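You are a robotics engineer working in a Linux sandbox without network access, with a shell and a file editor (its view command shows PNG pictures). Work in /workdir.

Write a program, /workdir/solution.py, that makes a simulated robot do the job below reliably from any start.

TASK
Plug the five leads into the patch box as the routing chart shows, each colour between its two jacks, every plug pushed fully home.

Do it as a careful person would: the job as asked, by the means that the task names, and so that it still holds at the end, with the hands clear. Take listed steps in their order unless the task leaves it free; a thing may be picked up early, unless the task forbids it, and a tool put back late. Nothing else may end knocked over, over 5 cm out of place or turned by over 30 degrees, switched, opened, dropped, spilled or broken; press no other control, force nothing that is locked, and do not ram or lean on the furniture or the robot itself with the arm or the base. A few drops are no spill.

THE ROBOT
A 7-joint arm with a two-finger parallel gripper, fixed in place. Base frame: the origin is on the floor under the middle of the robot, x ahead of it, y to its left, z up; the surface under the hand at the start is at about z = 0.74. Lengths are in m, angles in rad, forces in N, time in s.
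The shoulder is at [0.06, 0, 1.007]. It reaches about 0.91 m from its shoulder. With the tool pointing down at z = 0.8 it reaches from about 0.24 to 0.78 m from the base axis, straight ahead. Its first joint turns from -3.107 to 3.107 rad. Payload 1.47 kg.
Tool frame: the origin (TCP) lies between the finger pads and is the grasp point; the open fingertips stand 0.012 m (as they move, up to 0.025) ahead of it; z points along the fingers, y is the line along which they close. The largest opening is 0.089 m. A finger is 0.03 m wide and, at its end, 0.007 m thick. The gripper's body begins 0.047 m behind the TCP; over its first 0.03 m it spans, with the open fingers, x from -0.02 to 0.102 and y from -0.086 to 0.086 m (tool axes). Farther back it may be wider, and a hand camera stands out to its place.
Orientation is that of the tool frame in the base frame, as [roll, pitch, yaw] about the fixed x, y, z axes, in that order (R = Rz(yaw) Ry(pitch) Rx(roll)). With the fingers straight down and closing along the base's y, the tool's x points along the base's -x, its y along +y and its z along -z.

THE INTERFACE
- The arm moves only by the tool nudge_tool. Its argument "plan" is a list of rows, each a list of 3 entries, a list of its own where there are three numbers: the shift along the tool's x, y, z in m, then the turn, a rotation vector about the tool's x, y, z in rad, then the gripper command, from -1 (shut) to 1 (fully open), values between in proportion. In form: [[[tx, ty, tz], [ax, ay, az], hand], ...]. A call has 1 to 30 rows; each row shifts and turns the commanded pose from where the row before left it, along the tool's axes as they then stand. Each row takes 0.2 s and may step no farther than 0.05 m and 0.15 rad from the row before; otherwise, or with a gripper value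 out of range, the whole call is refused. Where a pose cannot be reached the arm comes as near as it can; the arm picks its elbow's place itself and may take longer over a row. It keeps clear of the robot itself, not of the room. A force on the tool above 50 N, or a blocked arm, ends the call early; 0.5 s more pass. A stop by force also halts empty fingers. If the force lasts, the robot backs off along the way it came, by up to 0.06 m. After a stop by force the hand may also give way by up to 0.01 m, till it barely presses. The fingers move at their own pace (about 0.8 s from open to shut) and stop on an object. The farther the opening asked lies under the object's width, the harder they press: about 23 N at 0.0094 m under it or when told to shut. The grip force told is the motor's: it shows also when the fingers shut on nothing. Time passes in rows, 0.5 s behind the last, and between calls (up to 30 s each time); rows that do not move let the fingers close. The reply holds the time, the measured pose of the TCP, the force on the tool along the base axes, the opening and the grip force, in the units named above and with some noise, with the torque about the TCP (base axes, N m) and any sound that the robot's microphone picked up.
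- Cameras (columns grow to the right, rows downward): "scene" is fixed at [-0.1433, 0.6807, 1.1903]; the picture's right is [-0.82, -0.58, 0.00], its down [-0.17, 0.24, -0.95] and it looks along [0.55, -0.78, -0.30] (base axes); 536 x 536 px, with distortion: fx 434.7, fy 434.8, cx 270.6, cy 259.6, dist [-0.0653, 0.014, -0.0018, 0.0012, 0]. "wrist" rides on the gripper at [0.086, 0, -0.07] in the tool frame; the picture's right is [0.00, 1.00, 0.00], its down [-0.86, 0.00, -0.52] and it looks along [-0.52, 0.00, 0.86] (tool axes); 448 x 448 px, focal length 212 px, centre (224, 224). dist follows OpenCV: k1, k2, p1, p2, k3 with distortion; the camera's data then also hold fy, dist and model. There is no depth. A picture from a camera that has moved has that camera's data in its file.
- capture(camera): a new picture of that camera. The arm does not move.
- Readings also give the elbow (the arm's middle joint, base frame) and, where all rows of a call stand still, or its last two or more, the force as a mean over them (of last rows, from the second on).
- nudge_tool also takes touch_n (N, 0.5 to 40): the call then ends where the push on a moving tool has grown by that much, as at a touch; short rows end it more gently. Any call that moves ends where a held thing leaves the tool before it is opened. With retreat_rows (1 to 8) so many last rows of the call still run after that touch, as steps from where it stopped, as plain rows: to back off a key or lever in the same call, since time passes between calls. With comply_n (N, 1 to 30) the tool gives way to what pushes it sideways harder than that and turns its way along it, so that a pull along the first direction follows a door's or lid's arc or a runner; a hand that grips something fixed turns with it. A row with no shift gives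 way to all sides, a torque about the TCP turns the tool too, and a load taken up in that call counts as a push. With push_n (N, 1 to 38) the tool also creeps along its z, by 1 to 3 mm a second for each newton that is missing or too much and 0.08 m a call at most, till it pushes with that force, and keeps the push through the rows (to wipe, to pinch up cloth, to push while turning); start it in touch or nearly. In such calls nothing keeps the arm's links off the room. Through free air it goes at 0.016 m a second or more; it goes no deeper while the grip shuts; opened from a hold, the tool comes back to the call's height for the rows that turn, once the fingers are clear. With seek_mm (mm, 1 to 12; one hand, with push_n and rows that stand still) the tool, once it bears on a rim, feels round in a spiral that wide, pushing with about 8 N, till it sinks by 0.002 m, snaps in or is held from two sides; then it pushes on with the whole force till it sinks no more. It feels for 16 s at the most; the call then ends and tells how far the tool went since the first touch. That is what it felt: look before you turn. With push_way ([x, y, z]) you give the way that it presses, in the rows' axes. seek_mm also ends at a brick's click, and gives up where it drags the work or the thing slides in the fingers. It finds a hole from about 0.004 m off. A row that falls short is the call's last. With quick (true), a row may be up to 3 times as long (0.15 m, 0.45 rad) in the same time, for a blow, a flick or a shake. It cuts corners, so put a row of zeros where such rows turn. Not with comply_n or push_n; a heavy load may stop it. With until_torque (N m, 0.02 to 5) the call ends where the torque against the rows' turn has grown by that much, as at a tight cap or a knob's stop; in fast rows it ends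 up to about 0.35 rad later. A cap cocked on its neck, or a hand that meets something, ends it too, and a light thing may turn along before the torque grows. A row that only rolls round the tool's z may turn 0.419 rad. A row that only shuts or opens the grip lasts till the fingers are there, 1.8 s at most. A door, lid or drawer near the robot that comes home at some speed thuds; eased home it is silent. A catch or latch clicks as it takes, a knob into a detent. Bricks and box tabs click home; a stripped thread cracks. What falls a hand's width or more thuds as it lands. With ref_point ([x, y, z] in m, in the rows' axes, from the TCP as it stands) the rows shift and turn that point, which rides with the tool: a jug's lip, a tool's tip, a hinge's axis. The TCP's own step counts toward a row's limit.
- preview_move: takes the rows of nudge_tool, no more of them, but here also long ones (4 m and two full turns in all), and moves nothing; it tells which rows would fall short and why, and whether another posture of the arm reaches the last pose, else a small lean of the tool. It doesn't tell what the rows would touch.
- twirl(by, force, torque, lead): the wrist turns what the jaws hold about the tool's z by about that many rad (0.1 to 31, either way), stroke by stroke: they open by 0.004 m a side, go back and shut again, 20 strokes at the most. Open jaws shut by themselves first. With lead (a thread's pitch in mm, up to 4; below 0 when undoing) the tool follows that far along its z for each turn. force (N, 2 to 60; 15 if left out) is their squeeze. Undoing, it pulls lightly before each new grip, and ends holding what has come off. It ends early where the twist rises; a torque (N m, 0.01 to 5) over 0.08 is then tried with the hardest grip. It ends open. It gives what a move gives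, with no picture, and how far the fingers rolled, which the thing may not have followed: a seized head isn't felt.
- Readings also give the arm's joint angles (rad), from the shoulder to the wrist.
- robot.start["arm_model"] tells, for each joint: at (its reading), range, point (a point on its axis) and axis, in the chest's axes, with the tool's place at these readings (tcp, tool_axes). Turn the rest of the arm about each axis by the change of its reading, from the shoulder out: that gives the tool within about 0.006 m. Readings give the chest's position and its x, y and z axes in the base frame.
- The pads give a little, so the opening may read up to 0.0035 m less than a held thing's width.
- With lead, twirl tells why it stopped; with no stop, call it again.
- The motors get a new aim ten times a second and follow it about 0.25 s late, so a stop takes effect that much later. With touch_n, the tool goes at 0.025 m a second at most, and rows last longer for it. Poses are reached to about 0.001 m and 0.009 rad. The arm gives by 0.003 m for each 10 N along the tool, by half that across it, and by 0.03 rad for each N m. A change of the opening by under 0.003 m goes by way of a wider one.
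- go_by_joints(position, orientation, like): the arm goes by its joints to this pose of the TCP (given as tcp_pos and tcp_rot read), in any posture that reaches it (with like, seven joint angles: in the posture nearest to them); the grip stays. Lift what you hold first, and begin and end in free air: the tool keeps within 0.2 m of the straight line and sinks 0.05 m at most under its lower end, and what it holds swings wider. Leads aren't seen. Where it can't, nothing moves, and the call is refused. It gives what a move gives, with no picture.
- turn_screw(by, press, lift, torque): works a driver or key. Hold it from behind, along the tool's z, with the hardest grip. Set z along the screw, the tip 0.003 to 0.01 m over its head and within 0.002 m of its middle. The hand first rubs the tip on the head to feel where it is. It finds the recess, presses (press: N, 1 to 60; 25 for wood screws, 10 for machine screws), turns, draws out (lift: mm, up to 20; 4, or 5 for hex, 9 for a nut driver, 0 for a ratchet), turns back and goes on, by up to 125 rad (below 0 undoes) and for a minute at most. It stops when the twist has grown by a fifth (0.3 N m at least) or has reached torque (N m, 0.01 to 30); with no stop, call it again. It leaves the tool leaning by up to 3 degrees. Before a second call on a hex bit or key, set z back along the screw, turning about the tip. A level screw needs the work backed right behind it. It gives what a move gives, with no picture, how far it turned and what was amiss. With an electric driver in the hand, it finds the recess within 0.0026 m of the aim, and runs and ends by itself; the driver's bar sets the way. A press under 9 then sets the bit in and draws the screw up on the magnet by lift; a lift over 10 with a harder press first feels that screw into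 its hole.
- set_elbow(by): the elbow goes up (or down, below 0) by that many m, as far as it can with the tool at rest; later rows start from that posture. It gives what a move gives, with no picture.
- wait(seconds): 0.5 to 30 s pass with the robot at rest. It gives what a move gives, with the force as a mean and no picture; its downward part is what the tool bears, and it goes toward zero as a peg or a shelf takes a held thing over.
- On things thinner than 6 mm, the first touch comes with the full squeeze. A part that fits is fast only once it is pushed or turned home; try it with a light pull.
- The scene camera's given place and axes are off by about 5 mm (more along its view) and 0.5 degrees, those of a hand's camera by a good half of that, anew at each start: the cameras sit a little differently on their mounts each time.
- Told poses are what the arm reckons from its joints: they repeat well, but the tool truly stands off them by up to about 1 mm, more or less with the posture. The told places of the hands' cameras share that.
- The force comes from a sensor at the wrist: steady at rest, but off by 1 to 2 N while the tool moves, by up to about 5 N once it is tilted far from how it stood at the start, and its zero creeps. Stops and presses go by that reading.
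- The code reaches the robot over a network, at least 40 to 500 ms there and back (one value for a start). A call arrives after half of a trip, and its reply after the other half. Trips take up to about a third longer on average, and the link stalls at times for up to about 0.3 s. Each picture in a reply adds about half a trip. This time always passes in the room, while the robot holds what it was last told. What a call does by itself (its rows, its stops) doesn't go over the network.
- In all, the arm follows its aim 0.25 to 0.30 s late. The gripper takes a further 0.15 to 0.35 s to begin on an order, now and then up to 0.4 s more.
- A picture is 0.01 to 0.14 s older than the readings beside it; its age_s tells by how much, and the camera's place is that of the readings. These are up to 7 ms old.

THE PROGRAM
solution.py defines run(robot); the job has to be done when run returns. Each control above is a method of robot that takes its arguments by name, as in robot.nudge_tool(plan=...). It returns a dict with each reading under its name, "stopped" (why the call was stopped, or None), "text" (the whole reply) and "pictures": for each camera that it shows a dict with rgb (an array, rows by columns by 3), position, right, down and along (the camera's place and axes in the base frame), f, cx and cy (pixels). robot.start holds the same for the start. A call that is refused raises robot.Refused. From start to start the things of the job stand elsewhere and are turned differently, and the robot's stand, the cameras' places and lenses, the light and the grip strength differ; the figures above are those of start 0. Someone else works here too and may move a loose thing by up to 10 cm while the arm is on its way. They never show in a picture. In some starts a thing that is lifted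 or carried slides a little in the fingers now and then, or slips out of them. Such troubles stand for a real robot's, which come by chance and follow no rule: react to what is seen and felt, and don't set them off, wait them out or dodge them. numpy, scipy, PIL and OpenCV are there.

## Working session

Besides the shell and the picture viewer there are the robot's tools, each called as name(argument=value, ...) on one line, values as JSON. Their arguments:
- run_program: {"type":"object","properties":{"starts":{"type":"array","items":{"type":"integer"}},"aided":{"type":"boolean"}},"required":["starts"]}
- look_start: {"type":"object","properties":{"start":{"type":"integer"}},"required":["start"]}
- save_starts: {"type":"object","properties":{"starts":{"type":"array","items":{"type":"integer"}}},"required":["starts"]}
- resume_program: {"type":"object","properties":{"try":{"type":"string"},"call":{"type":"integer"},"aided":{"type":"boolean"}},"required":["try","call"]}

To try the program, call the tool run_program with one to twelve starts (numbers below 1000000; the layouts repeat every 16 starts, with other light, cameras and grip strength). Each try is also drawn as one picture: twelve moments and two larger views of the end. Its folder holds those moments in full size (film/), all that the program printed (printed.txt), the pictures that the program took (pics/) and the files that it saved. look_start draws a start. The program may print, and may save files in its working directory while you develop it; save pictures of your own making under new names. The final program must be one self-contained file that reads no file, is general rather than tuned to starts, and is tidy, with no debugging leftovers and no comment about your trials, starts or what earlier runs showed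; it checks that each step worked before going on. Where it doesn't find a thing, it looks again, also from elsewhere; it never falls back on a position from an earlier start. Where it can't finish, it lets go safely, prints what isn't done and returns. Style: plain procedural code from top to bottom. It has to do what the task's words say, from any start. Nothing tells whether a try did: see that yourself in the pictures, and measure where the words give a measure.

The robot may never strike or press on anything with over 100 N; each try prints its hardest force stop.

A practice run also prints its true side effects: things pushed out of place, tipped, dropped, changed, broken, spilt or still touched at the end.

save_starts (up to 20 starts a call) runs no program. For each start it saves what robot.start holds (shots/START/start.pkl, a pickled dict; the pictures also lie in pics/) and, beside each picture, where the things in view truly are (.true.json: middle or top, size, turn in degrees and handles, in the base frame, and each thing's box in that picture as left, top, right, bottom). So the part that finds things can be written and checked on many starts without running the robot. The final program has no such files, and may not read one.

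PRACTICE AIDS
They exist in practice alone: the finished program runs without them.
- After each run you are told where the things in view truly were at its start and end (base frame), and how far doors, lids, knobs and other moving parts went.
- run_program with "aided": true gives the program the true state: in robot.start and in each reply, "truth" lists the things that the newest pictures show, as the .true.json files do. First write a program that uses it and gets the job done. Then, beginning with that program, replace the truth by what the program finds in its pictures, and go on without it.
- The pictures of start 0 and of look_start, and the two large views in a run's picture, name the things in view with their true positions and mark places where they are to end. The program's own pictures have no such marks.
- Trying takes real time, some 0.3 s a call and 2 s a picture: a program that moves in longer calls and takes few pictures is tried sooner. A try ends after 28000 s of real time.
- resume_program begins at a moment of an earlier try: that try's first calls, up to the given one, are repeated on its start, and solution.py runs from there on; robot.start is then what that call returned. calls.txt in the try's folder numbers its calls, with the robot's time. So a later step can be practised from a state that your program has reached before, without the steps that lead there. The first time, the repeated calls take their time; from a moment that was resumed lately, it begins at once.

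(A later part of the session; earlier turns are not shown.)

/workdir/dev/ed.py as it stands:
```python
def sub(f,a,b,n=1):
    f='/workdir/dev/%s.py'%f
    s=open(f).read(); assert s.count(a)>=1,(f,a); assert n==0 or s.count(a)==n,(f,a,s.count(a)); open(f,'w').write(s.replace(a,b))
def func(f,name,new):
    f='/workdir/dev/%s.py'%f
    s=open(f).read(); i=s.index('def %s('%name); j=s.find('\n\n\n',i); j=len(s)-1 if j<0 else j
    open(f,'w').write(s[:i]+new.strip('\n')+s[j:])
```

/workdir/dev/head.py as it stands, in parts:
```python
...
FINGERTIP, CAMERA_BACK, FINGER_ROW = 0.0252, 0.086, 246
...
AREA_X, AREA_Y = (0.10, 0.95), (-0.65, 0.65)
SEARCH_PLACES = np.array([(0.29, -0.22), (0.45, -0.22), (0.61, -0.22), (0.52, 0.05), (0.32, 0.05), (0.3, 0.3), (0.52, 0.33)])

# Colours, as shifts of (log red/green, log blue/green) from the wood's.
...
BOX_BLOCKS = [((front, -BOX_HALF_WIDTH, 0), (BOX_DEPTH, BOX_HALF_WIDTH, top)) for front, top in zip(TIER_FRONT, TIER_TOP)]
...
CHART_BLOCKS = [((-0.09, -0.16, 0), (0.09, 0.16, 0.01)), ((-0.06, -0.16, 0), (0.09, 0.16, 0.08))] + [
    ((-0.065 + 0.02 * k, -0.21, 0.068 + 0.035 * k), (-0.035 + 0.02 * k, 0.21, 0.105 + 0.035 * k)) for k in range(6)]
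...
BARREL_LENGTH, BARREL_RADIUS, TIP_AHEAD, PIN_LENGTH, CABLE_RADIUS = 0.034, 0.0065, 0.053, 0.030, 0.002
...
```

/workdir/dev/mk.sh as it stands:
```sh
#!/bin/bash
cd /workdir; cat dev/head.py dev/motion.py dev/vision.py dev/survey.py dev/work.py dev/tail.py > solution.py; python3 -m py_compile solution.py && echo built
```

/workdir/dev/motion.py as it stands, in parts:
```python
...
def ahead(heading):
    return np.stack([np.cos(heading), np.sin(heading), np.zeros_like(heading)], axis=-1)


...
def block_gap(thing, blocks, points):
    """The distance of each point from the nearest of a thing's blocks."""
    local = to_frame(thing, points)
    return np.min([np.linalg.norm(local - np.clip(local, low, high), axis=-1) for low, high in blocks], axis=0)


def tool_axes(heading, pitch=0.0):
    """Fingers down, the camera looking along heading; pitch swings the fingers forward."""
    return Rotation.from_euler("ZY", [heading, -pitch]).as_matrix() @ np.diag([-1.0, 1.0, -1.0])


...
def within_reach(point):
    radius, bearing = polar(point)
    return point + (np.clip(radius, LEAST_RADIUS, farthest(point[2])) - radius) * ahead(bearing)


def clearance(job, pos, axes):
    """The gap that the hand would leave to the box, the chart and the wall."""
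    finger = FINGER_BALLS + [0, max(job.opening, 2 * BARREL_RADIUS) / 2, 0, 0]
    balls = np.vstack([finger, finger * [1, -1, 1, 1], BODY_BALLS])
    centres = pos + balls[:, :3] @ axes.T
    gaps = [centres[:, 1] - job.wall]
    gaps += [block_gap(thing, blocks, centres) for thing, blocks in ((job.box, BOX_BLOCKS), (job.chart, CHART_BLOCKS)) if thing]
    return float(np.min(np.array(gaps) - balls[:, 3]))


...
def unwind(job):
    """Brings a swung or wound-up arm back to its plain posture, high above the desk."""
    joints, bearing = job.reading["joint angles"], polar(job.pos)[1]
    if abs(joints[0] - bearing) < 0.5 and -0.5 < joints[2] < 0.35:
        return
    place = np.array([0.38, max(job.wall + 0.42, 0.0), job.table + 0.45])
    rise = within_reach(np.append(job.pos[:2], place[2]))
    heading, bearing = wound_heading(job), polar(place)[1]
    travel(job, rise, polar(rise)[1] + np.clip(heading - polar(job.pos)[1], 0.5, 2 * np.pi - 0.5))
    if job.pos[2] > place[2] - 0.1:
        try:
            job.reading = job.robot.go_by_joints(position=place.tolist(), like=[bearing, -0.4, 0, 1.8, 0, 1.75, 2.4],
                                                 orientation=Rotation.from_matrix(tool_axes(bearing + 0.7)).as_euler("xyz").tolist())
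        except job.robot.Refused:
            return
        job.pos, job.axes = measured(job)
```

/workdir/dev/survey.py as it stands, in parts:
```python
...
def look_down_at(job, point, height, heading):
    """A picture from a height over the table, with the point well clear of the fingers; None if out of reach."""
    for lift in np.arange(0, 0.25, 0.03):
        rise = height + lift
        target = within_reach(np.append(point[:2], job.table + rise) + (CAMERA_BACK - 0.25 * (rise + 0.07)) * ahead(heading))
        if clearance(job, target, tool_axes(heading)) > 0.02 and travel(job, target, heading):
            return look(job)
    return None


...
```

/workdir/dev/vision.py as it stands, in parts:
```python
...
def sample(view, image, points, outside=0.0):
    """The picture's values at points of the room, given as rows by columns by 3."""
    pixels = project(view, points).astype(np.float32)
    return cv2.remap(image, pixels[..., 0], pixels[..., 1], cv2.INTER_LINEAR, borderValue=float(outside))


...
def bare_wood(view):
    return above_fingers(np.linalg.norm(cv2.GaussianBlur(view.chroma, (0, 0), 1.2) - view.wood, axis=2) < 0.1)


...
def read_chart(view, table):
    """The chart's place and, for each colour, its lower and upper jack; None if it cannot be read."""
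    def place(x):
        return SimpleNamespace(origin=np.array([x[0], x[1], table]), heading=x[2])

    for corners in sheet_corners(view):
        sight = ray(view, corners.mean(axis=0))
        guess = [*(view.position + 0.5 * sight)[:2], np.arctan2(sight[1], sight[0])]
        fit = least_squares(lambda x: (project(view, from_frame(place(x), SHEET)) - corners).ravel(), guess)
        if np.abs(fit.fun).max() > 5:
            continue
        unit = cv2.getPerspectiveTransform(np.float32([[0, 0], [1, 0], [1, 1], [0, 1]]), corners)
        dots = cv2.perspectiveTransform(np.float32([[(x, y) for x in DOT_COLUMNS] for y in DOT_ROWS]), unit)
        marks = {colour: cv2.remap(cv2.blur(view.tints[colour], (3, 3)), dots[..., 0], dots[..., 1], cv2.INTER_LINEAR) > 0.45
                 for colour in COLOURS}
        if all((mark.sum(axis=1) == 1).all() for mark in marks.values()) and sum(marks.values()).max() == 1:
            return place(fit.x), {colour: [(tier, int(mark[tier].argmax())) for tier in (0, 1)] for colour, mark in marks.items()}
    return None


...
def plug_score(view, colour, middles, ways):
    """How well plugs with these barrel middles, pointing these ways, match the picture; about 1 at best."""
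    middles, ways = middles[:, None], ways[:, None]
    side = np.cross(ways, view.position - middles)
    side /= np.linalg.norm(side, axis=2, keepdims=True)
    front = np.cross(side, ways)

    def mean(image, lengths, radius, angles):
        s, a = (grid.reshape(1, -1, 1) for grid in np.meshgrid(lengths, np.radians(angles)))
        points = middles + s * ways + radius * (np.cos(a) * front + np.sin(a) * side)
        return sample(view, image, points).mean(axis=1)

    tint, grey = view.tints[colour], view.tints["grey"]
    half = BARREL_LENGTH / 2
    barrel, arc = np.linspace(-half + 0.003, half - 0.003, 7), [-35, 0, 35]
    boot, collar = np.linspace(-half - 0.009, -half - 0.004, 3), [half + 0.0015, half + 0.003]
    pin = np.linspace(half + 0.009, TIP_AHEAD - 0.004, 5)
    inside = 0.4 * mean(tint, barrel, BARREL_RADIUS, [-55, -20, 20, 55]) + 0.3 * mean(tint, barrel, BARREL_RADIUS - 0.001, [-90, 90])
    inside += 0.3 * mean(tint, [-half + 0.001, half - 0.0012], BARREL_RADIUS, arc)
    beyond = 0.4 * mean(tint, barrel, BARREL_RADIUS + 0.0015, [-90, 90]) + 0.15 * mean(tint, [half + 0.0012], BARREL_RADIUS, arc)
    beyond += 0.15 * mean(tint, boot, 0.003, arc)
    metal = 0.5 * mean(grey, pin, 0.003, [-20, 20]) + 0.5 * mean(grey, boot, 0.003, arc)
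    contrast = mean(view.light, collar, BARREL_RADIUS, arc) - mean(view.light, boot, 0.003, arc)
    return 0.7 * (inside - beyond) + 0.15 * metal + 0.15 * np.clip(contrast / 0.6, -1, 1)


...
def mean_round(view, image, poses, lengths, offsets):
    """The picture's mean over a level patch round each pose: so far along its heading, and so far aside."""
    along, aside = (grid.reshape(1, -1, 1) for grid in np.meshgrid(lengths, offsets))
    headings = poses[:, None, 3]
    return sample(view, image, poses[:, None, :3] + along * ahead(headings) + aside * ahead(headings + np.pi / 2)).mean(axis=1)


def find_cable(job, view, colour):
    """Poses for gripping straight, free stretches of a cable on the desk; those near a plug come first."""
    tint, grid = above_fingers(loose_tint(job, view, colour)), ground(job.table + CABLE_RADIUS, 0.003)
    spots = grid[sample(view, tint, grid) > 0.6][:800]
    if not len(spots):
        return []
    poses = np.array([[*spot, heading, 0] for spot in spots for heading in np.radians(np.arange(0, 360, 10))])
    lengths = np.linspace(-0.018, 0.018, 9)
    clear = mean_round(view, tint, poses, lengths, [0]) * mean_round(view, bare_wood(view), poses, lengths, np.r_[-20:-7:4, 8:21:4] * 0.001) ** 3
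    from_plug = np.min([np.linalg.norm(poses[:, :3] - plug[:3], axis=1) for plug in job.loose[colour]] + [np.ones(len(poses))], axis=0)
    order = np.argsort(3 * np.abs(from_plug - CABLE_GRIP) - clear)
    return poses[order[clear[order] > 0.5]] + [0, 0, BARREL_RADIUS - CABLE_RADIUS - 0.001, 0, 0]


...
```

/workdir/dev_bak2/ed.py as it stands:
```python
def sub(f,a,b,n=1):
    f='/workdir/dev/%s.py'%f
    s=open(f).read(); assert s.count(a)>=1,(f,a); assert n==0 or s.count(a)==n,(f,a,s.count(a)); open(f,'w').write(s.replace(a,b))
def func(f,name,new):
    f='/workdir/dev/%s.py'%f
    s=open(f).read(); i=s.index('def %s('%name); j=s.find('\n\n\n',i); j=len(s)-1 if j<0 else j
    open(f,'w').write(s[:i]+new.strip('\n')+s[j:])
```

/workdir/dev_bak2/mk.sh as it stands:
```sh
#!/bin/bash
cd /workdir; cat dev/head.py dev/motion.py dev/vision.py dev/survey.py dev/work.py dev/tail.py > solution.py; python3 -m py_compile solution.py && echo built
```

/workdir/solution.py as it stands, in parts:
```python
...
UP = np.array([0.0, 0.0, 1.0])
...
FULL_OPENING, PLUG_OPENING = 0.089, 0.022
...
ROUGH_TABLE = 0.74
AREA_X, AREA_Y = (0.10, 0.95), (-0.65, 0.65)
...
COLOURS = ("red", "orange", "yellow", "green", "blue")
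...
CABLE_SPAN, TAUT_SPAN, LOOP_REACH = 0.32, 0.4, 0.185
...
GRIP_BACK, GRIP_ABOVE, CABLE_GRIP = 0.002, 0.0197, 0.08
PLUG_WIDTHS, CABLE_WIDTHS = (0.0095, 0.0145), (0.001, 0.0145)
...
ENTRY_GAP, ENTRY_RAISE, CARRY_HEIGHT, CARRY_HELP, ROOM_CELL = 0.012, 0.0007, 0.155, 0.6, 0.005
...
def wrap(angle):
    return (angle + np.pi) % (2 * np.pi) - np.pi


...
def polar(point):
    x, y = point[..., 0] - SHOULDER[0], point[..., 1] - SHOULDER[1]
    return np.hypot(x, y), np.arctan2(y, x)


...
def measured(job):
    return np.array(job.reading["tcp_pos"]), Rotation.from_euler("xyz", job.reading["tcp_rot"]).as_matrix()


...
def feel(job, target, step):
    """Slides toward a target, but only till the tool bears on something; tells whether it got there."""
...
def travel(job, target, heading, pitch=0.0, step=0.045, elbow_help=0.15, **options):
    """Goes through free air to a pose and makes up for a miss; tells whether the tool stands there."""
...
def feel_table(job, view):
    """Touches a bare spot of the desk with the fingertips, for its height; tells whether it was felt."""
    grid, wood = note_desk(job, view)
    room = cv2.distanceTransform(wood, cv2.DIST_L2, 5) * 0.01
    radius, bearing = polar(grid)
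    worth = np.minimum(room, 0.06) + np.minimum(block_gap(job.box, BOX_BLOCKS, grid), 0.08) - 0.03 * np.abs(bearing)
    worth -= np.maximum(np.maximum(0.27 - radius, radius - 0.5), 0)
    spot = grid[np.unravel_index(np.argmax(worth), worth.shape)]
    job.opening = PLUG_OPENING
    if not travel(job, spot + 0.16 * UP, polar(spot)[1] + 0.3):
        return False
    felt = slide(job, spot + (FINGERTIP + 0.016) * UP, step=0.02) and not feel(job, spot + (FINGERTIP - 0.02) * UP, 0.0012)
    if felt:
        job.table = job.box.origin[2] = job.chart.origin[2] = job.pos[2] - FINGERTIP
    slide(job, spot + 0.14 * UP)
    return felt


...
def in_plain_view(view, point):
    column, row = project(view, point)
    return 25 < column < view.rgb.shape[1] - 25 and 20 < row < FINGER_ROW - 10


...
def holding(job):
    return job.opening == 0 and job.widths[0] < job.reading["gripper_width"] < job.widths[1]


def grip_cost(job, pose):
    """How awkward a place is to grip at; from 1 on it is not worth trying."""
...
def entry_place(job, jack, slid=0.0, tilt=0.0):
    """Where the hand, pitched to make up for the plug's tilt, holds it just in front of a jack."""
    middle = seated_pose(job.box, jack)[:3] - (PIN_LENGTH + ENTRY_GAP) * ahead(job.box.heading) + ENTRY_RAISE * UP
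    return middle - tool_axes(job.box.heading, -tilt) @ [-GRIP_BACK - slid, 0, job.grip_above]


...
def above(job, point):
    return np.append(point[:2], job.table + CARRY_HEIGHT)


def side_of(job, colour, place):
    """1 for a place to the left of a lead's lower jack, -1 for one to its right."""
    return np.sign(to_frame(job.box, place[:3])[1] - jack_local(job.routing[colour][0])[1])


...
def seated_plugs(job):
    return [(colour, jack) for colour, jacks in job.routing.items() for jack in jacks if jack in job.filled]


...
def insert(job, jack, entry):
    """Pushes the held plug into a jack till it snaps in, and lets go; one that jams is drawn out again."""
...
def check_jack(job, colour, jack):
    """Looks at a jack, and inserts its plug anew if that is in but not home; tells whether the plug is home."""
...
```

```bash
cd /workdir && cp -r dev dev_bak3 && python3 - <<'EOF'
exec(open('dev/ed.py').read())
sub('head','SEARCH_PLACES = np.array([(0.29, -0.22), (0.45, -0.22), (0.61, -0.22), (0.52, 0.05), (0.32, 0.05), (0.3, 0.3), (0.52, 0.33)])',
 'SEARCH_PLACES = np.array([(0.29, -0.22), (0.45, -0.22), (0.61, -0.22), (0.52, 0.05), (0.32, 0.05), (0.3, 0.3),\n                          (0.52, 0.33)])')
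sub('motion','''    gaps = [centres[:, 1] - job.wall]
    gaps += [block_gap(thing, blocks, centres) for thing, blocks in ((job.box, BOX_BLOCKS), (job.chart, CHART_BLOCKS)) if thing]
''','''    things = ((job.box, BOX_BLOCKS), (job.chart, CHART_BLOCKS))
    gaps = [centres[:, 1] - job.wall] + [block_gap(thing, blocks, centres) for thing, blocks in things if thing]
''')
sub('motion','''        try:
            job.reading = job.robot.go_by_joints(position=place.tolist(), like=[bearing, -0.4, 0, 1.8, 0, 1.75, 2.4],
                                                 orientation=Rotation.from_matrix(tool_axes(bearing + 0.7)).as_euler("xyz").tolist())
''','''        orientation = Rotation.from_matrix(tool_axes(bearing + 0.7)).as_euler("xyz")
        try:
            job.reading = job.robot.go_by_joints(position=place.tolist(), orientation=orientation.tolist(),
                                                 like=[bearing, -0.4, 0, 1.8, 0, 1.75, 2.4])
''')
sub('vision','''        marks = {colour: cv2.remap(cv2.blur(view.tints[colour], (3, 3)), dots[..., 0], dots[..., 1], cv2.INTER_LINEAR) > 0.45
''','''        marks = {colour: cv2.remap(cv2.blur(view.tints[colour], (3, 3)), dots, None, cv2.INTER_LINEAR) > 0.45
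''')
sub('vision','''            return place(fit.x), {colour: [(tier, int(mark[tier].argmax())) for tier in (0, 1)] for colour, mark in marks.items()}
''','''            routing = {colour: [(tier, int(mark[tier].argmax())) for tier in (0, 1)] for colour, mark in marks.items()}
            return place(fit.x), routing
''')
sub('vision','''    inside = 0.4 * mean(tint, barrel, BARREL_RADIUS, [-55, -20, 20, 55]) + 0.3 * mean(tint, barrel, BARREL_RADIUS - 0.001, [-90, 90])
''','''    inside = 0.4 * mean(tint, barrel, BARREL_RADIUS, [-55, -20, 20, 55])
    inside += 0.3 * mean(tint, barrel, BARREL_RADIUS - 0.001, [-90, 90])
''')
sub('vision','''    beyond = 0.4 * mean(tint, barrel, BARREL_RADIUS + 0.0015, [-90, 90]) + 0.15 * mean(tint, [half + 0.0012], BARREL_RADIUS, arc)
    beyond += 0.15 * mean(tint, boot, 0.003, arc)
''','''    beyond = 0.4 * mean(tint, barrel, BARREL_RADIUS + 0.0015, [-90, 90])
    beyond += 0.15 * mean(tint, [half + 0.0012], BARREL_RADIUS, arc) + 0.15 * mean(tint, boot, 0.003, arc)
''')
sub('vision','''    return sample(view, image, poses[:, None, :3] + along * ahead(headings) + aside * ahead(headings + np.pi / 2)).mean(axis=1)
''','''    points = poses[:, None, :3] + along * ahead(headings) + aside * ahead(headings + np.pi / 2)
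    return sample(view, image, points).mean(axis=1)
''')
sub('vision','''    lengths = np.linspace(-0.018, 0.018, 9)
    clear = mean_round(view, tint, poses, lengths, [0]) * mean_round(view, bare_wood(view), poses, lengths, np.r_[-20:-7:4, 8:21:4] * 0.001) ** 3
    from_plug = np.min([np.linalg.norm(poses[:, :3] - plug[:3], axis=1) for plug in job.loose[colour]] + [np.ones(len(poses))], axis=0)
''','''    lengths, beside = np.linspace(-0.018, 0.018, 9), np.r_[-20:-7:4, 8:21:4] * 0.001
    clear = mean_round(view, tint, poses, lengths, [0]) * mean_round(view, bare_wood(view), poses, lengths, beside) ** 3
    from_plug = np.ones(len(poses))
    for plug in job.loose[colour]:
        from_plug = np.minimum(from_plug, np.linalg.norm(poses[:, :3] - plug[:3], axis=1))
''')
sub('survey','''        target = within_reach(np.append(point[:2], job.table + rise) + (CAMERA_BACK - 0.25 * (rise + 0.07)) * ahead(heading))
''','''        forward = CAMERA_BACK - 0.25 * (rise + 0.07)
        target = within_reach(np.append(point[:2], job.table + rise) + forward * ahead(heading))
''')
EOF
sed -n 140,155p dev/survey.py; sed -n 20,45p dev/work.py; sed -n 158,200p dev/work.py; sed -n 240,250p dev/work.py; sed -n 343,352p dev/work.py; sed -n 386,398p dev/work.py; sed -n 465,480p dev/work.py
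```

```text
            job.lost = False
            return
    raise Stuck("the jacks were not found" if job.felt else "the desk was not felt")


def new_job(robot):
    job = SimpleNamespace(robot=robot, reading=robot.start, opening=FULL_OPENING, snaps=0, mount=np.zeros(6), wood=None,
                          table=ROUGH_TABLE, felt=False, lost=True, desk=np.zeros((0, 2)), wall=AREA_Y[0], box=None, chart=None,
                          routing={}, filled=set(), snapped=set(), crossed={}, loose={colour: [] for colour in COLOURS},
                          setbacks=dict.fromkeys(COLOURS, 0), misses=dict.fromkeys(COLOURS, 0), shunned=[], room=None,
                          gaps={}, blocked={}, jammed=None, taken=None, widths=PLUG_WIDTHS, grip_above=GRIP_ABOVE)
    job.pos, job.axes = measured(job)
    return job


def crowding(view, colour, pose):
    """How much lies beside a plug, where the fingers go, and across its barrel."""
    others = np.max([view.tints[other] for other in COLOURS if other != colour], axis=0)
    lengths = np.linspace(-0.017, 0.013, 16)
    beside = mean_round(view, np.maximum(others, view.tints[colour]), pose[None], lengths, np.r_[-26:-9:2, 10:27:2] * 0.001)
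    return float(beside[0] + 2 * mean_round(view, others, pose[None] + [0, 0, BARREL_RADIUS, 0, 0], lengths, [-0.002, 0, 0.002])[0])


def choose_plug(job, colour):
    """Looks closely at the loose plugs of a colour; gives the handiest one and the view of it, or None."""
    for effort in range(3):
        if effort:
            search(job, [colour], further=effort > 1)
        for known in sorted(job.loose[colour], key=lambda pose: grip_cost(job, pose)):
            view = look_down_at(job, known, known[2] - job.table + 0.15, known[3])
            if view:
                note_plugs(job, view)
                plugs = [(grip_cost(job, pose) + crowding(view, colour, pose), pose) for pose in job.loose[colour] if in_plain_view(view, pose[:3])]
                cost, pose = min(plugs, key=lambda plug: plug[0], default=(1, None))
                note('choose', effort=effort, known=known, plugs=plugs)
                if cost < 1:
                    return pose, view
    return None


def take_stock(job):
    """Looks down on the desk, finds the box anew if it has moved, and notes how much bare wood there is round each spot."""
    unwind(job)
    view = look_over_box(job)
    box, score = spot_box(view, job.table)
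    note('stock', score=score, shift=to_frame(job.box, box.origin) if box else None, turn=box.heading - job.box.heading if box else None)
    moved = score > 0.6 and (np.linalg.norm(box.origin - job.box.origin) > 0.015 or abs(box.heading - job.box.heading) > 0.06)
    if moved or job.lost:
        note('BEARINGS', moved=moved)
        get_bearings(job)
        view = look_over_box(job)
    grid = ground(job.table, ROOM_CELL)
    bare = (sample(view, bare_wood(view), grid) > 0.7) & (block_gap(job.box, BOX_BLOCKS, grid) > 0)
    job.room = cv2.distanceTransform(bare.astype(np.uint8), cv2.DIST_L2, 5) * ROOM_CELL


def drapes(job, colour):
    """The colours whose empty jacks this lead's cable would hang in front of, once both its plugs are in."""
    (_, lower), (_, upper) = job.routing[colour]
    first, last = sorted((lower + np.sign(lower - upper), upper))
    behind = {(0, column) for column in range(first, last + 1)} | {job.blocked.get(colour)}
    return [other for other, jacks in job.routing.items() if other != colour and behind & set(jacks) - job.filled]


def resting_pose(job, colour):
    """A free place for a plug to lie, pointing away from the lead's lower jack and within the cable's span of it."""
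    lower, upper = job.routing[colour]
    grid = ground(job.table + BARREL_RADIUS, ROOM_CELL)
    taken = [pose[:3] for poses in job.loose.values() for pose in poses] + job.shunned
    room = np.min([job.room] + [np.linalg.norm(grid - place, axis=2) - 0.04 for place in taken], axis=0)
    away = grid - from_frame(job.box, jack_local(lower) - [0.07, 0, 0])
    span, heading = np.linalg.norm(away, axis=2), np.arctan2(away[..., 1], away[..., 0])
    radius, bearing = polar(grid)
    winding_up = (heading - bearing) % (2 * np.pi) + bearing + wrap(job.box.heading - heading) - polar(entry_place(job, upper))[1]
    twisted = np.abs(winding_up - np.pi) > np.pi + CARRY_HELP
    in_front = np.clip((BOX_HALF_WIDTH + 0.1 - np.abs(to_frame(job.box, grid)[..., 1])) / 0.05, 0, 1)
    worth = np.minimum(room, 0.07) + 0.1 * np.minimum(room, 0.12) - 0.01 * twisted - 0.01 * np.abs(bearing - polar(job.pos)[1])
    worth -= np.maximum(0.09 - block_gap(job.box, BOX_BLOCKS, grid), 0) + 0.05 * in_front * bool(drapes(job, colour))
    worth -= np.maximum(np.maximum(span - CABLE_SPAN, 0.2 - span), 0) + np.maximum(np.maximum(radius - 0.5, 0.27 - radius), 0)
    best = np.unravel_index(np.argmax(worth), worth.shape)
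    note('spot', spot=grid[best], local=to_frame(job.box, grid[best])[:2], room=room[best], span=span[best], twisted=twisted[best], heading=heading[best])
    return np.array([*grid[best], heading[best], 0.0])
        travel(job, place, hang_heading(job, place, jack), HANG_PITCH, step)
        if not holding(job):
            return False
    job.loose[colour] = [pose]
    for other, poses in job.loose.items():
        if other != colour and job.routing[other][0] in job.filled and poses and side_of(job, other, poses[0]) == side_of(job, colour, pose):
            job.crossed[other, colour] = 1.0
    return True


def draw_aside(job, colour):
    if job.lost or abs(slid) > MOST_SLIDE or abs(tilt) > MOST_TILT:
        return
    tilt *= abs(tilt) > 0.04
    entry = entry_place(job, jack, slid, tilt)
    if (travel(job, above(job, entry) - 0.02 * UP, job.box.heading, -tilt, 0.02, 1.0) and feel(job, entry + 0.006 * UP, 0.005)
            and travel(job, entry, job.box.heading, -tilt, 0.004, 1.0) and holding(job)):
        look(job)  # dev
        insert(job, jack, entry)


def clear_jack(job, colour, jack):
    """Unplugs the upper end of the lead whose cable hangs before a jack, and lays it aside till that jack is filled."""
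    pose = seated_pose(job.box, jack)
    travel(job, grip_place(pose) + 0.08 * UP, pose[3], elbow_help=CARRY_HELP)
    view = look(job)
    shares = {other: mean_round(view, view.tints[other], pose[None], np.linspace(-0.01, 0.023, 12), np.linspace(-0.01, 0.01, 9))[0]
              for other, (_, upper) in job.routing.items() if other != colour and upper in job.filled}
    other = max(shares, key=shares.get, default=None)
    note('CLEAR', shares=list(shares.items()))
    if other and shares[other] > 0.03 and unplug(job, other, job.routing[other][1]):
        job.blocked[other] = jack
        put_down(job, other)

    """Works till a last look finds all plugs home, or no more can be done."""
    for _ in range(4):
        while colour := next_colour(job):
            note('step', step=(colour, empty_jacks(job, colour)[0]))
            if do_step(job, colour):
                job.misses[colour] = 0
            else:
                job.misses[colour] += 1
                job.setbacks[colour] += 1
                note('FAILED', step=colour)
        note('step', step=('inspect', (9, 9)))
        take_stock(job)
        if all([check_jack(job, colour, jack) for colour, jack in sorted(seated_plugs(job), key=lambda plug: plug[1][::-1])]):
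            return
```

```bash
cd /workdir && python3 - <<'EOF'
exec(open('dev/ed.py').read())
func('survey','new_job','''
def new_job(robot):
    job = SimpleNamespace(
        robot=robot, reading=robot.start, opening=FULL_OPENING, snaps=0, mount=np.zeros(6), wood=None,
        table=ROUGH_TABLE, felt=False, lost=True, desk=np.zeros((0, 2)), wall=AREA_Y[0], room=None,
        box=None, chart=None, routing={}, filled=set(), snapped=set(), gaps={}, blocked={}, jammed=None,
        loose={colour: [] for colour in COLOURS}, crossed={}, shunned=[],
        setbacks=dict.fromkeys(COLOURS, 0), misses=dict.fromkeys(COLOURS, 0),
        taken=None, widths=PLUG_WIDTHS, grip_above=GRIP_ABOVE)
    job.pos, job.axes = measured(job)
    return job
''')
func('work','crowding','''
def crowding(view, colour, pose):
    """How much lies beside a plug, where the fingers go, and across its barrel."""
    others = np.max([view.tints[other] for other in COLOURS if other != colour], axis=0)
    lengths, fingers = np.linspace(-0.017, 0.013, 16), np.r_[-26:-9:2, 10:27:2] * 0.001
    beside = mean_round(view, np.maximum(others, view.tints[colour]), pose[None], lengths, fingers)
    across = mean_round(view, others, pose[None] + [0, 0, BARREL_RADIUS, 0, 0], lengths, [-0.002, 0, 0.002])
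    return float(beside[0] + 2 * across[0])
''')
sub('work','''                plugs = [(grip_cost(job, pose) + crowding(view, colour, pose), pose) for pose in job.loose[colour] if in_plain_view(view, pose[:3])]
''','''                plugs = [(grip_cost(job, pose) + crowding(view, colour, pose), pose)
                         for pose in job.loose[colour] if in_plain_view(view, pose[:3])]
''')
sub('work','''    moved = score > 0.6 and (np.linalg.norm(box.origin - job.box.origin) > 0.015 or abs(box.heading - job.box.heading) > 0.06)
''','''    moved = score > 0.6 and (np.linalg.norm(box.origin - job.box.origin) > 0.015
                             or abs(box.heading - job.box.heading) > 0.06)
''')
sub('work','"""Looks down on the desk, finds the box anew if it has moved, and notes how much bare wood there is round each spot."""',
 '"""Looks down on the desk, finds the box anew if it has moved, and notes how much bare wood is round each spot."""')
sub('work','''    winding_up = (heading - bearing) % (2 * np.pi) + bearing + wrap(job.box.heading - heading) - polar(entry_place(job, upper))[1]
    twisted = np.abs(winding_up - np.pi) > np.pi + CARRY_HELP
''','''    arrival = bearing + (heading - bearing) % (2 * np.pi) + wrap(job.box.heading - heading)
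    twisted = np.abs(arrival - polar(entry_place(job, upper))[1] - np.pi) > np.pi + CARRY_HELP
''')
sub('work','''    worth = np.minimum(room, 0.07) + 0.1 * np.minimum(room, 0.12) - 0.01 * twisted - 0.01 * np.abs(bearing - polar(job.pos)[1])
''','''    worth = np.minimum(room, 0.07) + 0.1 * np.minimum(room, 0.12)
    worth -= 0.01 * twisted + 0.01 * np.abs(bearing - polar(job.pos)[1])
''')
sub('work','''    worth -= np.maximum(np.maximum(span - CABLE_SPAN, 0.2 - span), 0) + np.maximum(np.maximum(radius - 0.5, 0.27 - radius), 0)
''','''    worth -= np.abs(span - np.clip(span, 0.2, CABLE_SPAN)) + np.abs(radius - np.clip(radius, 0.27, 0.5))
''')
sub('work','''    for other, poses in job.loose.items():
        if other != colour and job.routing[other][0] in job.filled and poses and side_of(job, other, poses[0]) == side_of(job, colour, pose):
''','''    for other, poses in job.loose.items():
        waiting = other != colour and job.routing[other][0] in job.filled and poses
        if waiting and side_of(job, other, poses[0]) == side_of(job, colour, pose):
''')
sub('work','''    if (travel(job, above(job, entry) - 0.02 * UP, job.box.heading, -tilt, 0.02, 1.0) and feel(job, entry + 0.006 * UP, 0.005)
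            and travel(job, entry, job.box.heading, -tilt, 0.004, 1.0) and holding(job)):
''','''    if (travel(job, above(job, entry) - 0.02 * UP, job.box.heading, -tilt, 0.02, 1.0)
            and feel(job, entry + 0.006 * UP, 0.005)
            and travel(job, entry, job.box.heading, -tilt, 0.004, 1.0) and holding(job)):
''')
sub('work','''    shares = {other: mean_round(view, view.tints[other], pose[None], np.linspace(-0.01, 0.023, 12), np.linspace(-0.01, 0.01, 9))[0]
''','''    lengths, offsets = np.linspace(-0.01, 0.023, 12), np.linspace(-0.01, 0.01, 9)
    shares = {other: mean_round(view, view.tints[other], pose[None], lengths, offsets)[0]
''')
sub('work','''        if all([check_jack(job, colour, jack) for colour, jack in sorted(seated_plugs(job), key=lambda plug: plug[1][::-1])]):
''','''        left_to_right = sorted(seated_plugs(job), key=lambda plug: plug[1][::-1])
        if all([check_jack(job, colour, jack) for colour, jack in left_to_right]):
''')
sub('survey','''    worth -= np.maximum(np.maximum(0.27 - radius, radius - 0.5), 0)
''','''    worth -= np.abs(radius - np.clip(radius, 0.27, 0.5))
''')
EOF
bash dev/mkfinal.sh; grep -n "note(\|# dev\|open(\|truth" solution.py; python3 - <<'EOF'
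import sys,pickle,glob,numpy as np
sys.path.insert(0,'/workdir')
import importlib.util
spec=importlib.util.spec_from_file_location('s','/workdir/solution.py'); s=importlib.util.module_from_spec(spec); spec.loader.exec_module(s)
import cv2
img=np.random.rand(100,100).astype(np.float32); dots=(np.random.rand(2,7,2)*90).astype(np.float32)
print(np.allclose(cv2.remap(img,dots,None,cv2.INTER_LINEAR),cv2.remap(img,dots[...,0],dots[...,1],cv2.INTER_LINEAR)))
EOF
bash dev/mk.sh
```

```text
built final
1288 solution.py
longest lines [(120, 295), (120, 604), (120, 1177), (122, 43), (122, 151), (122, 672), (122, 1197), (122, 1202), (123, 626), (123, 724), (123, 909), (123, 1026)]
True
built
```

run_program(starts=[347,350,349,342], aided=true)

```text
start 347: the program ran to its end; ended at 992 s after 429 calls; force stops 0; side effects: none; picture: runs/028_start347/film.png
truly, at the start (base frame, m): blue lead middle [0.594, -0.309, 0.743]; blue plug middle [0.556, -0.18, 0.746], turned -180.0 degrees; blue plug middle [0.616, -0.156, 0.747], turned 20.0 degrees; orange lead middle [0.349, -0.33, 0.742]; orange plug middle [0.327, -0.189, 0.746], turned -167.0 degrees; orange plug middle [0.367, -0.188, 0.746], turned -134.0 degrees; green lead middle [0.631, -0.22, 0.743]; green plug middle [0.688, -0.087, 0.746], turned 146.0 degrees; green plug middle [0.722, -0.11, 0.746], turned 152.0 degrees; red lead middle [0.279, -0.177, 0.734]; red plug middle [0.33, -0.044, 0.746], turned 149.0 degrees; red plug middle [0.364, -0.064, 0.746], turned 149.0 degrees; yellow lead middle [0.462, -0.271, 0.742]; yellow plug middle [0.425, -0.132, 0.746], turned -168.0 degrees; yellow plug middle [0.465, -0.128, 0.746], turned -138.0 degrees; patch box middle [0.534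, 0.115, 0.792], turned -91.0 degrees
truly, at the end (base frame, m): blue lead middle [0.358, 0.172, 0.775]; blue plug middle [0.424, 0.165, 0.766], turned -93.0 degrees; blue plug middle [0.507, 0.259, 0.818], turned -91.0 degrees; orange lead middle [0.345, 0.201, 0.763]; orange plug middle [0.427, 0.261, 0.766], turned -93.0 degrees; orange plug middle [0.506, 0.211, 0.818], turned -93.0 degrees; green lead middle [0.341, 0.155, 0.768]; green plug middle [0.504, 0.163, 0.818], turned -91.0 degrees; green plug middle [0.422, 0.069, 0.766], turned -91.0 degrees; red lead middle [0.37, 0.206, 0.775]; red plug middle [0.426, 0.213, 0.766], turned 89.0 degrees; red plug middle [0.503, 0.116, 0.818], turned 90.0 degrees; yellow lead middle [0.336, -0.037, 0.765]; yellow plug middle [0.421, 0.021, 0.766], turned -95.0 degrees; yellow plug middle [0.5, -0.029, 0.818], turned -96.0 degrees; patch box middle [0.534, 0.115, 0.792], turned -91.0 degrees
All five leads are plugged in.

start 350: the program ran to its end; ended at 1046 s after 420 calls; force stops 0; side effects: none; picture: runs/028_start350/film.png
truly, at the start (base frame, m): blue lead middle [0.592, -0.281, 0.743]; blue plug middle [0.57, -0.139, 0.746], turned -177.0 degrees; blue plug middle [0.611, -0.139, 0.746], turned -173.0 degrees; orange lead middle [0.335, -0.256, 0.742]; orange plug middle [0.345, -0.113, 0.746], turned 173.0 degrees; orange plug middle [0.384, -0.122, 0.746], turned -157.0 degrees; green lead middle [0.647, -0.276, 0.744]; green plug middle [0.661, -0.134, 0.746], turned 173.0 degrees; green plug middle [0.698, -0.142, 0.746], turned 164.0 degrees; red lead middle [0.444, -0.263, 0.742]; red plug middle [0.424, -0.121, 0.746], turned -6.0 degrees; red plug middle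 [0.464, -0.121, 0.746], turned -144.0 degrees; yellow lead middle [0.518, -0.263, 0.742]; yellow plug middle [0.498, -0.121, 0.746], turned -175.0 degrees; yellow plug middle [0.538, -0.121, 0.746], turned -80.0 degrees
truly, at the end (base frame, m): blue lead middle [0.342, 0.293, 0.774]; blue plug middle [0.49, 0.312, 0.818], turned 95.0 degrees; blue plug middle [0.419, 0.209, 0.766], turned 95.0 degrees; orange lead middle [0.347, 0.228, 0.763]; orange plug middle [0.495, 0.264, 0.818], turned 92.0 degrees; orange plug middle [0.411, 0.305, 0.766], turned -86.0 degrees; green lead middle [0.376, 0.1, 0.779]; green plug middle [0.499, 0.216, 0.818], turned 94.0 degrees; green plug middle [0.428, 0.113, 0.766], turned -85.0 degrees; red lead middle [0.353, 0.162, 0.775]; red plug middle [0.415, 0.257, 0.766], turned -86.0 degrees; red plug middle [0.503, 0.168, 0.818], turned -85.0 degrees; yellow lead middle [0.367, 0.037, 0.769]; yellow plug middle [0.432, 0.066, 0.766], turned -88.0 degrees; yellow plug middle [0.516, 0.025, 0.818], turned -85.0 degrees; patch box middle [0.534, 0.171, 0.792], turned -85.0 degrees
All five leads are plugged in.

start 349: the program ran to its end; ended at 936 s after 401 calls; force stops 0; side effects: none; picture: runs/028_start349/film.png
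truly, at the start (base frame, m): blue lead middle [0.491, -0.403, 0.742]; blue plug middle [0.471, -0.261, 0.746], turned -8.0 degrees; blue plug middle [0.511, -0.261, 0.746], turned -6.0 degrees; orange lead middle [0.292, -0.431, 0.744]; orange plug middle [0.222, -0.304, 0.746], turned -157.0 degrees; orange plug middle [0.258, -0.294, 0.746], turned -164.0 degrees; green lead middle [0.736, -0.388, 0.742]; green plug middle [0.648, -0.275, 0.746], turned 23.0 degrees; green plug middle [0.683, -0.255, 0.746], turned -141.0 degrees; red lead middle [0.301, -0.37, 0.747]; red plug middle [0.309, -0.232, 0.746], turned 178.0 degrees; red plug middle [0.345, -0.234, 0.746], turned 161.0 degrees; yellow lead middle [0.418, -0.413, 0.742]; yellow plug middle [0.398, -0.271, 0.746], turned -175.0 degrees; yellow plug middle [0.438, -0.271, 0.746], turned -80.0 degrees; patch box middle [0.436, 0.032, 0.792], turned -90.0 degrees
truly, at the end (base frame, m): blue lead middle [0.27, 0.079, 0.771]; blue plug middle [0.405, 0.176, 0.818], turned 89.0 degrees; blue plug middle [0.325, 0.08, 0.766], turned 88.0 degrees; orange lead middle [0.276, 0.092, 0.768]; orange plug middle [0.325, 0.176, 0.766], turned 90.0 degrees; orange plug middle [0.405, 0.128, 0.818], turned 92.0 degrees; green lead middle [0.297, -0.023, 0.784]; green plug middle [0.325, -0.016, 0.766], turned 91.0 degrees; green plug middle [0.405, 0.08, 0.818], turned 90.0 degrees; red lead middle [0.287, 0.139, 0.773]; red plug middle [0.405, 0.032, 0.818], turned -92.0 degrees; red plug middle [0.325, 0.128, 0.766], turned 89.0 degrees; yellow lead middle [0.236, -0.106, 0.775]; yellow plug middle [0.325, -0.064, 0.766], turned -92.0 degrees; yellow plug middle [0.405, -0.112, 0.818], turned -90.0 degrees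; patch box middle [0.436, 0.032, 0.792], turned -90.0 degrees
All five leads are plugged in.

start 342: the program ran to its end; ended at 1028 s after 414 calls; force stops 0; side effects: none; picture: runs/028_start342/film.png
truly, at the start (base frame, m): blue lead middle [0.558, -0.281, 0.742]; blue plug middle [0.524, -0.141, 0.746], turned -3.0 degrees; blue plug middle [0.563, -0.137, 0.746], turned 0.0 degrees; orange lead middle [0.344, -0.191, 0.744]; orange plug middle [0.282, -0.065, 0.746], turned -153.0 degrees; orange plug middle [0.319, -0.048, 0.746], turned -153.0 degrees; green lead middle [0.646, -0.29, 0.742]; green plug middle [0.652, -0.147, 0.746], turned -17.0 degrees; green plug middle [0.691, -0.154, 0.746], turned 179.0 degrees; red lead middle [0.39, -0.278, 0.742]; red plug middle [0.372, -0.135, 0.746], turned -8.0 degrees; red plug middle [0.412, -0.136, 0.746], turned -140.0 degrees; yellow lead middle [0.46, -0.275, 0.742]; yellow plug middle [0.442, -0.133, 0.746], turned -172.0 degrees; yellow plug middle [0.482, -0.134, 0.746], turned -139.0 degrees; patch box middle [0.519, 0.133, 0.792], turned -85.0 degrees
truly, at the end (base frame, m): blue lead middle [0.33, 0.178, 0.778]; blue plug middle [0.404, 0.171, 0.766], turned 97.0 degrees; blue plug middle [0.475, 0.273, 0.818], turned -84.0 degrees; orange lead middle [0.34, 0.184, 0.777]; orange plug middle [0.395, 0.266, 0.766], turned 98.0 degrees; orange plug middle [0.479, 0.226, 0.818], turned 109.0 degrees; green lead middle [0.359, 0.073, 0.782]; green plug middle [0.413, 0.075, 0.766], turned 96.0 degrees; green plug middle [0.484, 0.178, 0.818], turned -83.0 degrees; red lead middle [0.339, 0.123, 0.773]; red plug middle [0.4, 0.218, 0.766], turned 97.0 degrees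; red plug middle [0.488, 0.13, 0.818], turned -115.0 degrees; yellow lead middle [0.334, -0.03, 0.77]; yellow plug middle [0.417, 0.027, 0.766], turned 100.0 degrees; yellow plug middle [0.501, -0.013, 0.818], turned -85.0 degrees; patch box middle [0.519, 0.133, 0.792], turned -85.0 degrees
All five leads are plugged in.
```

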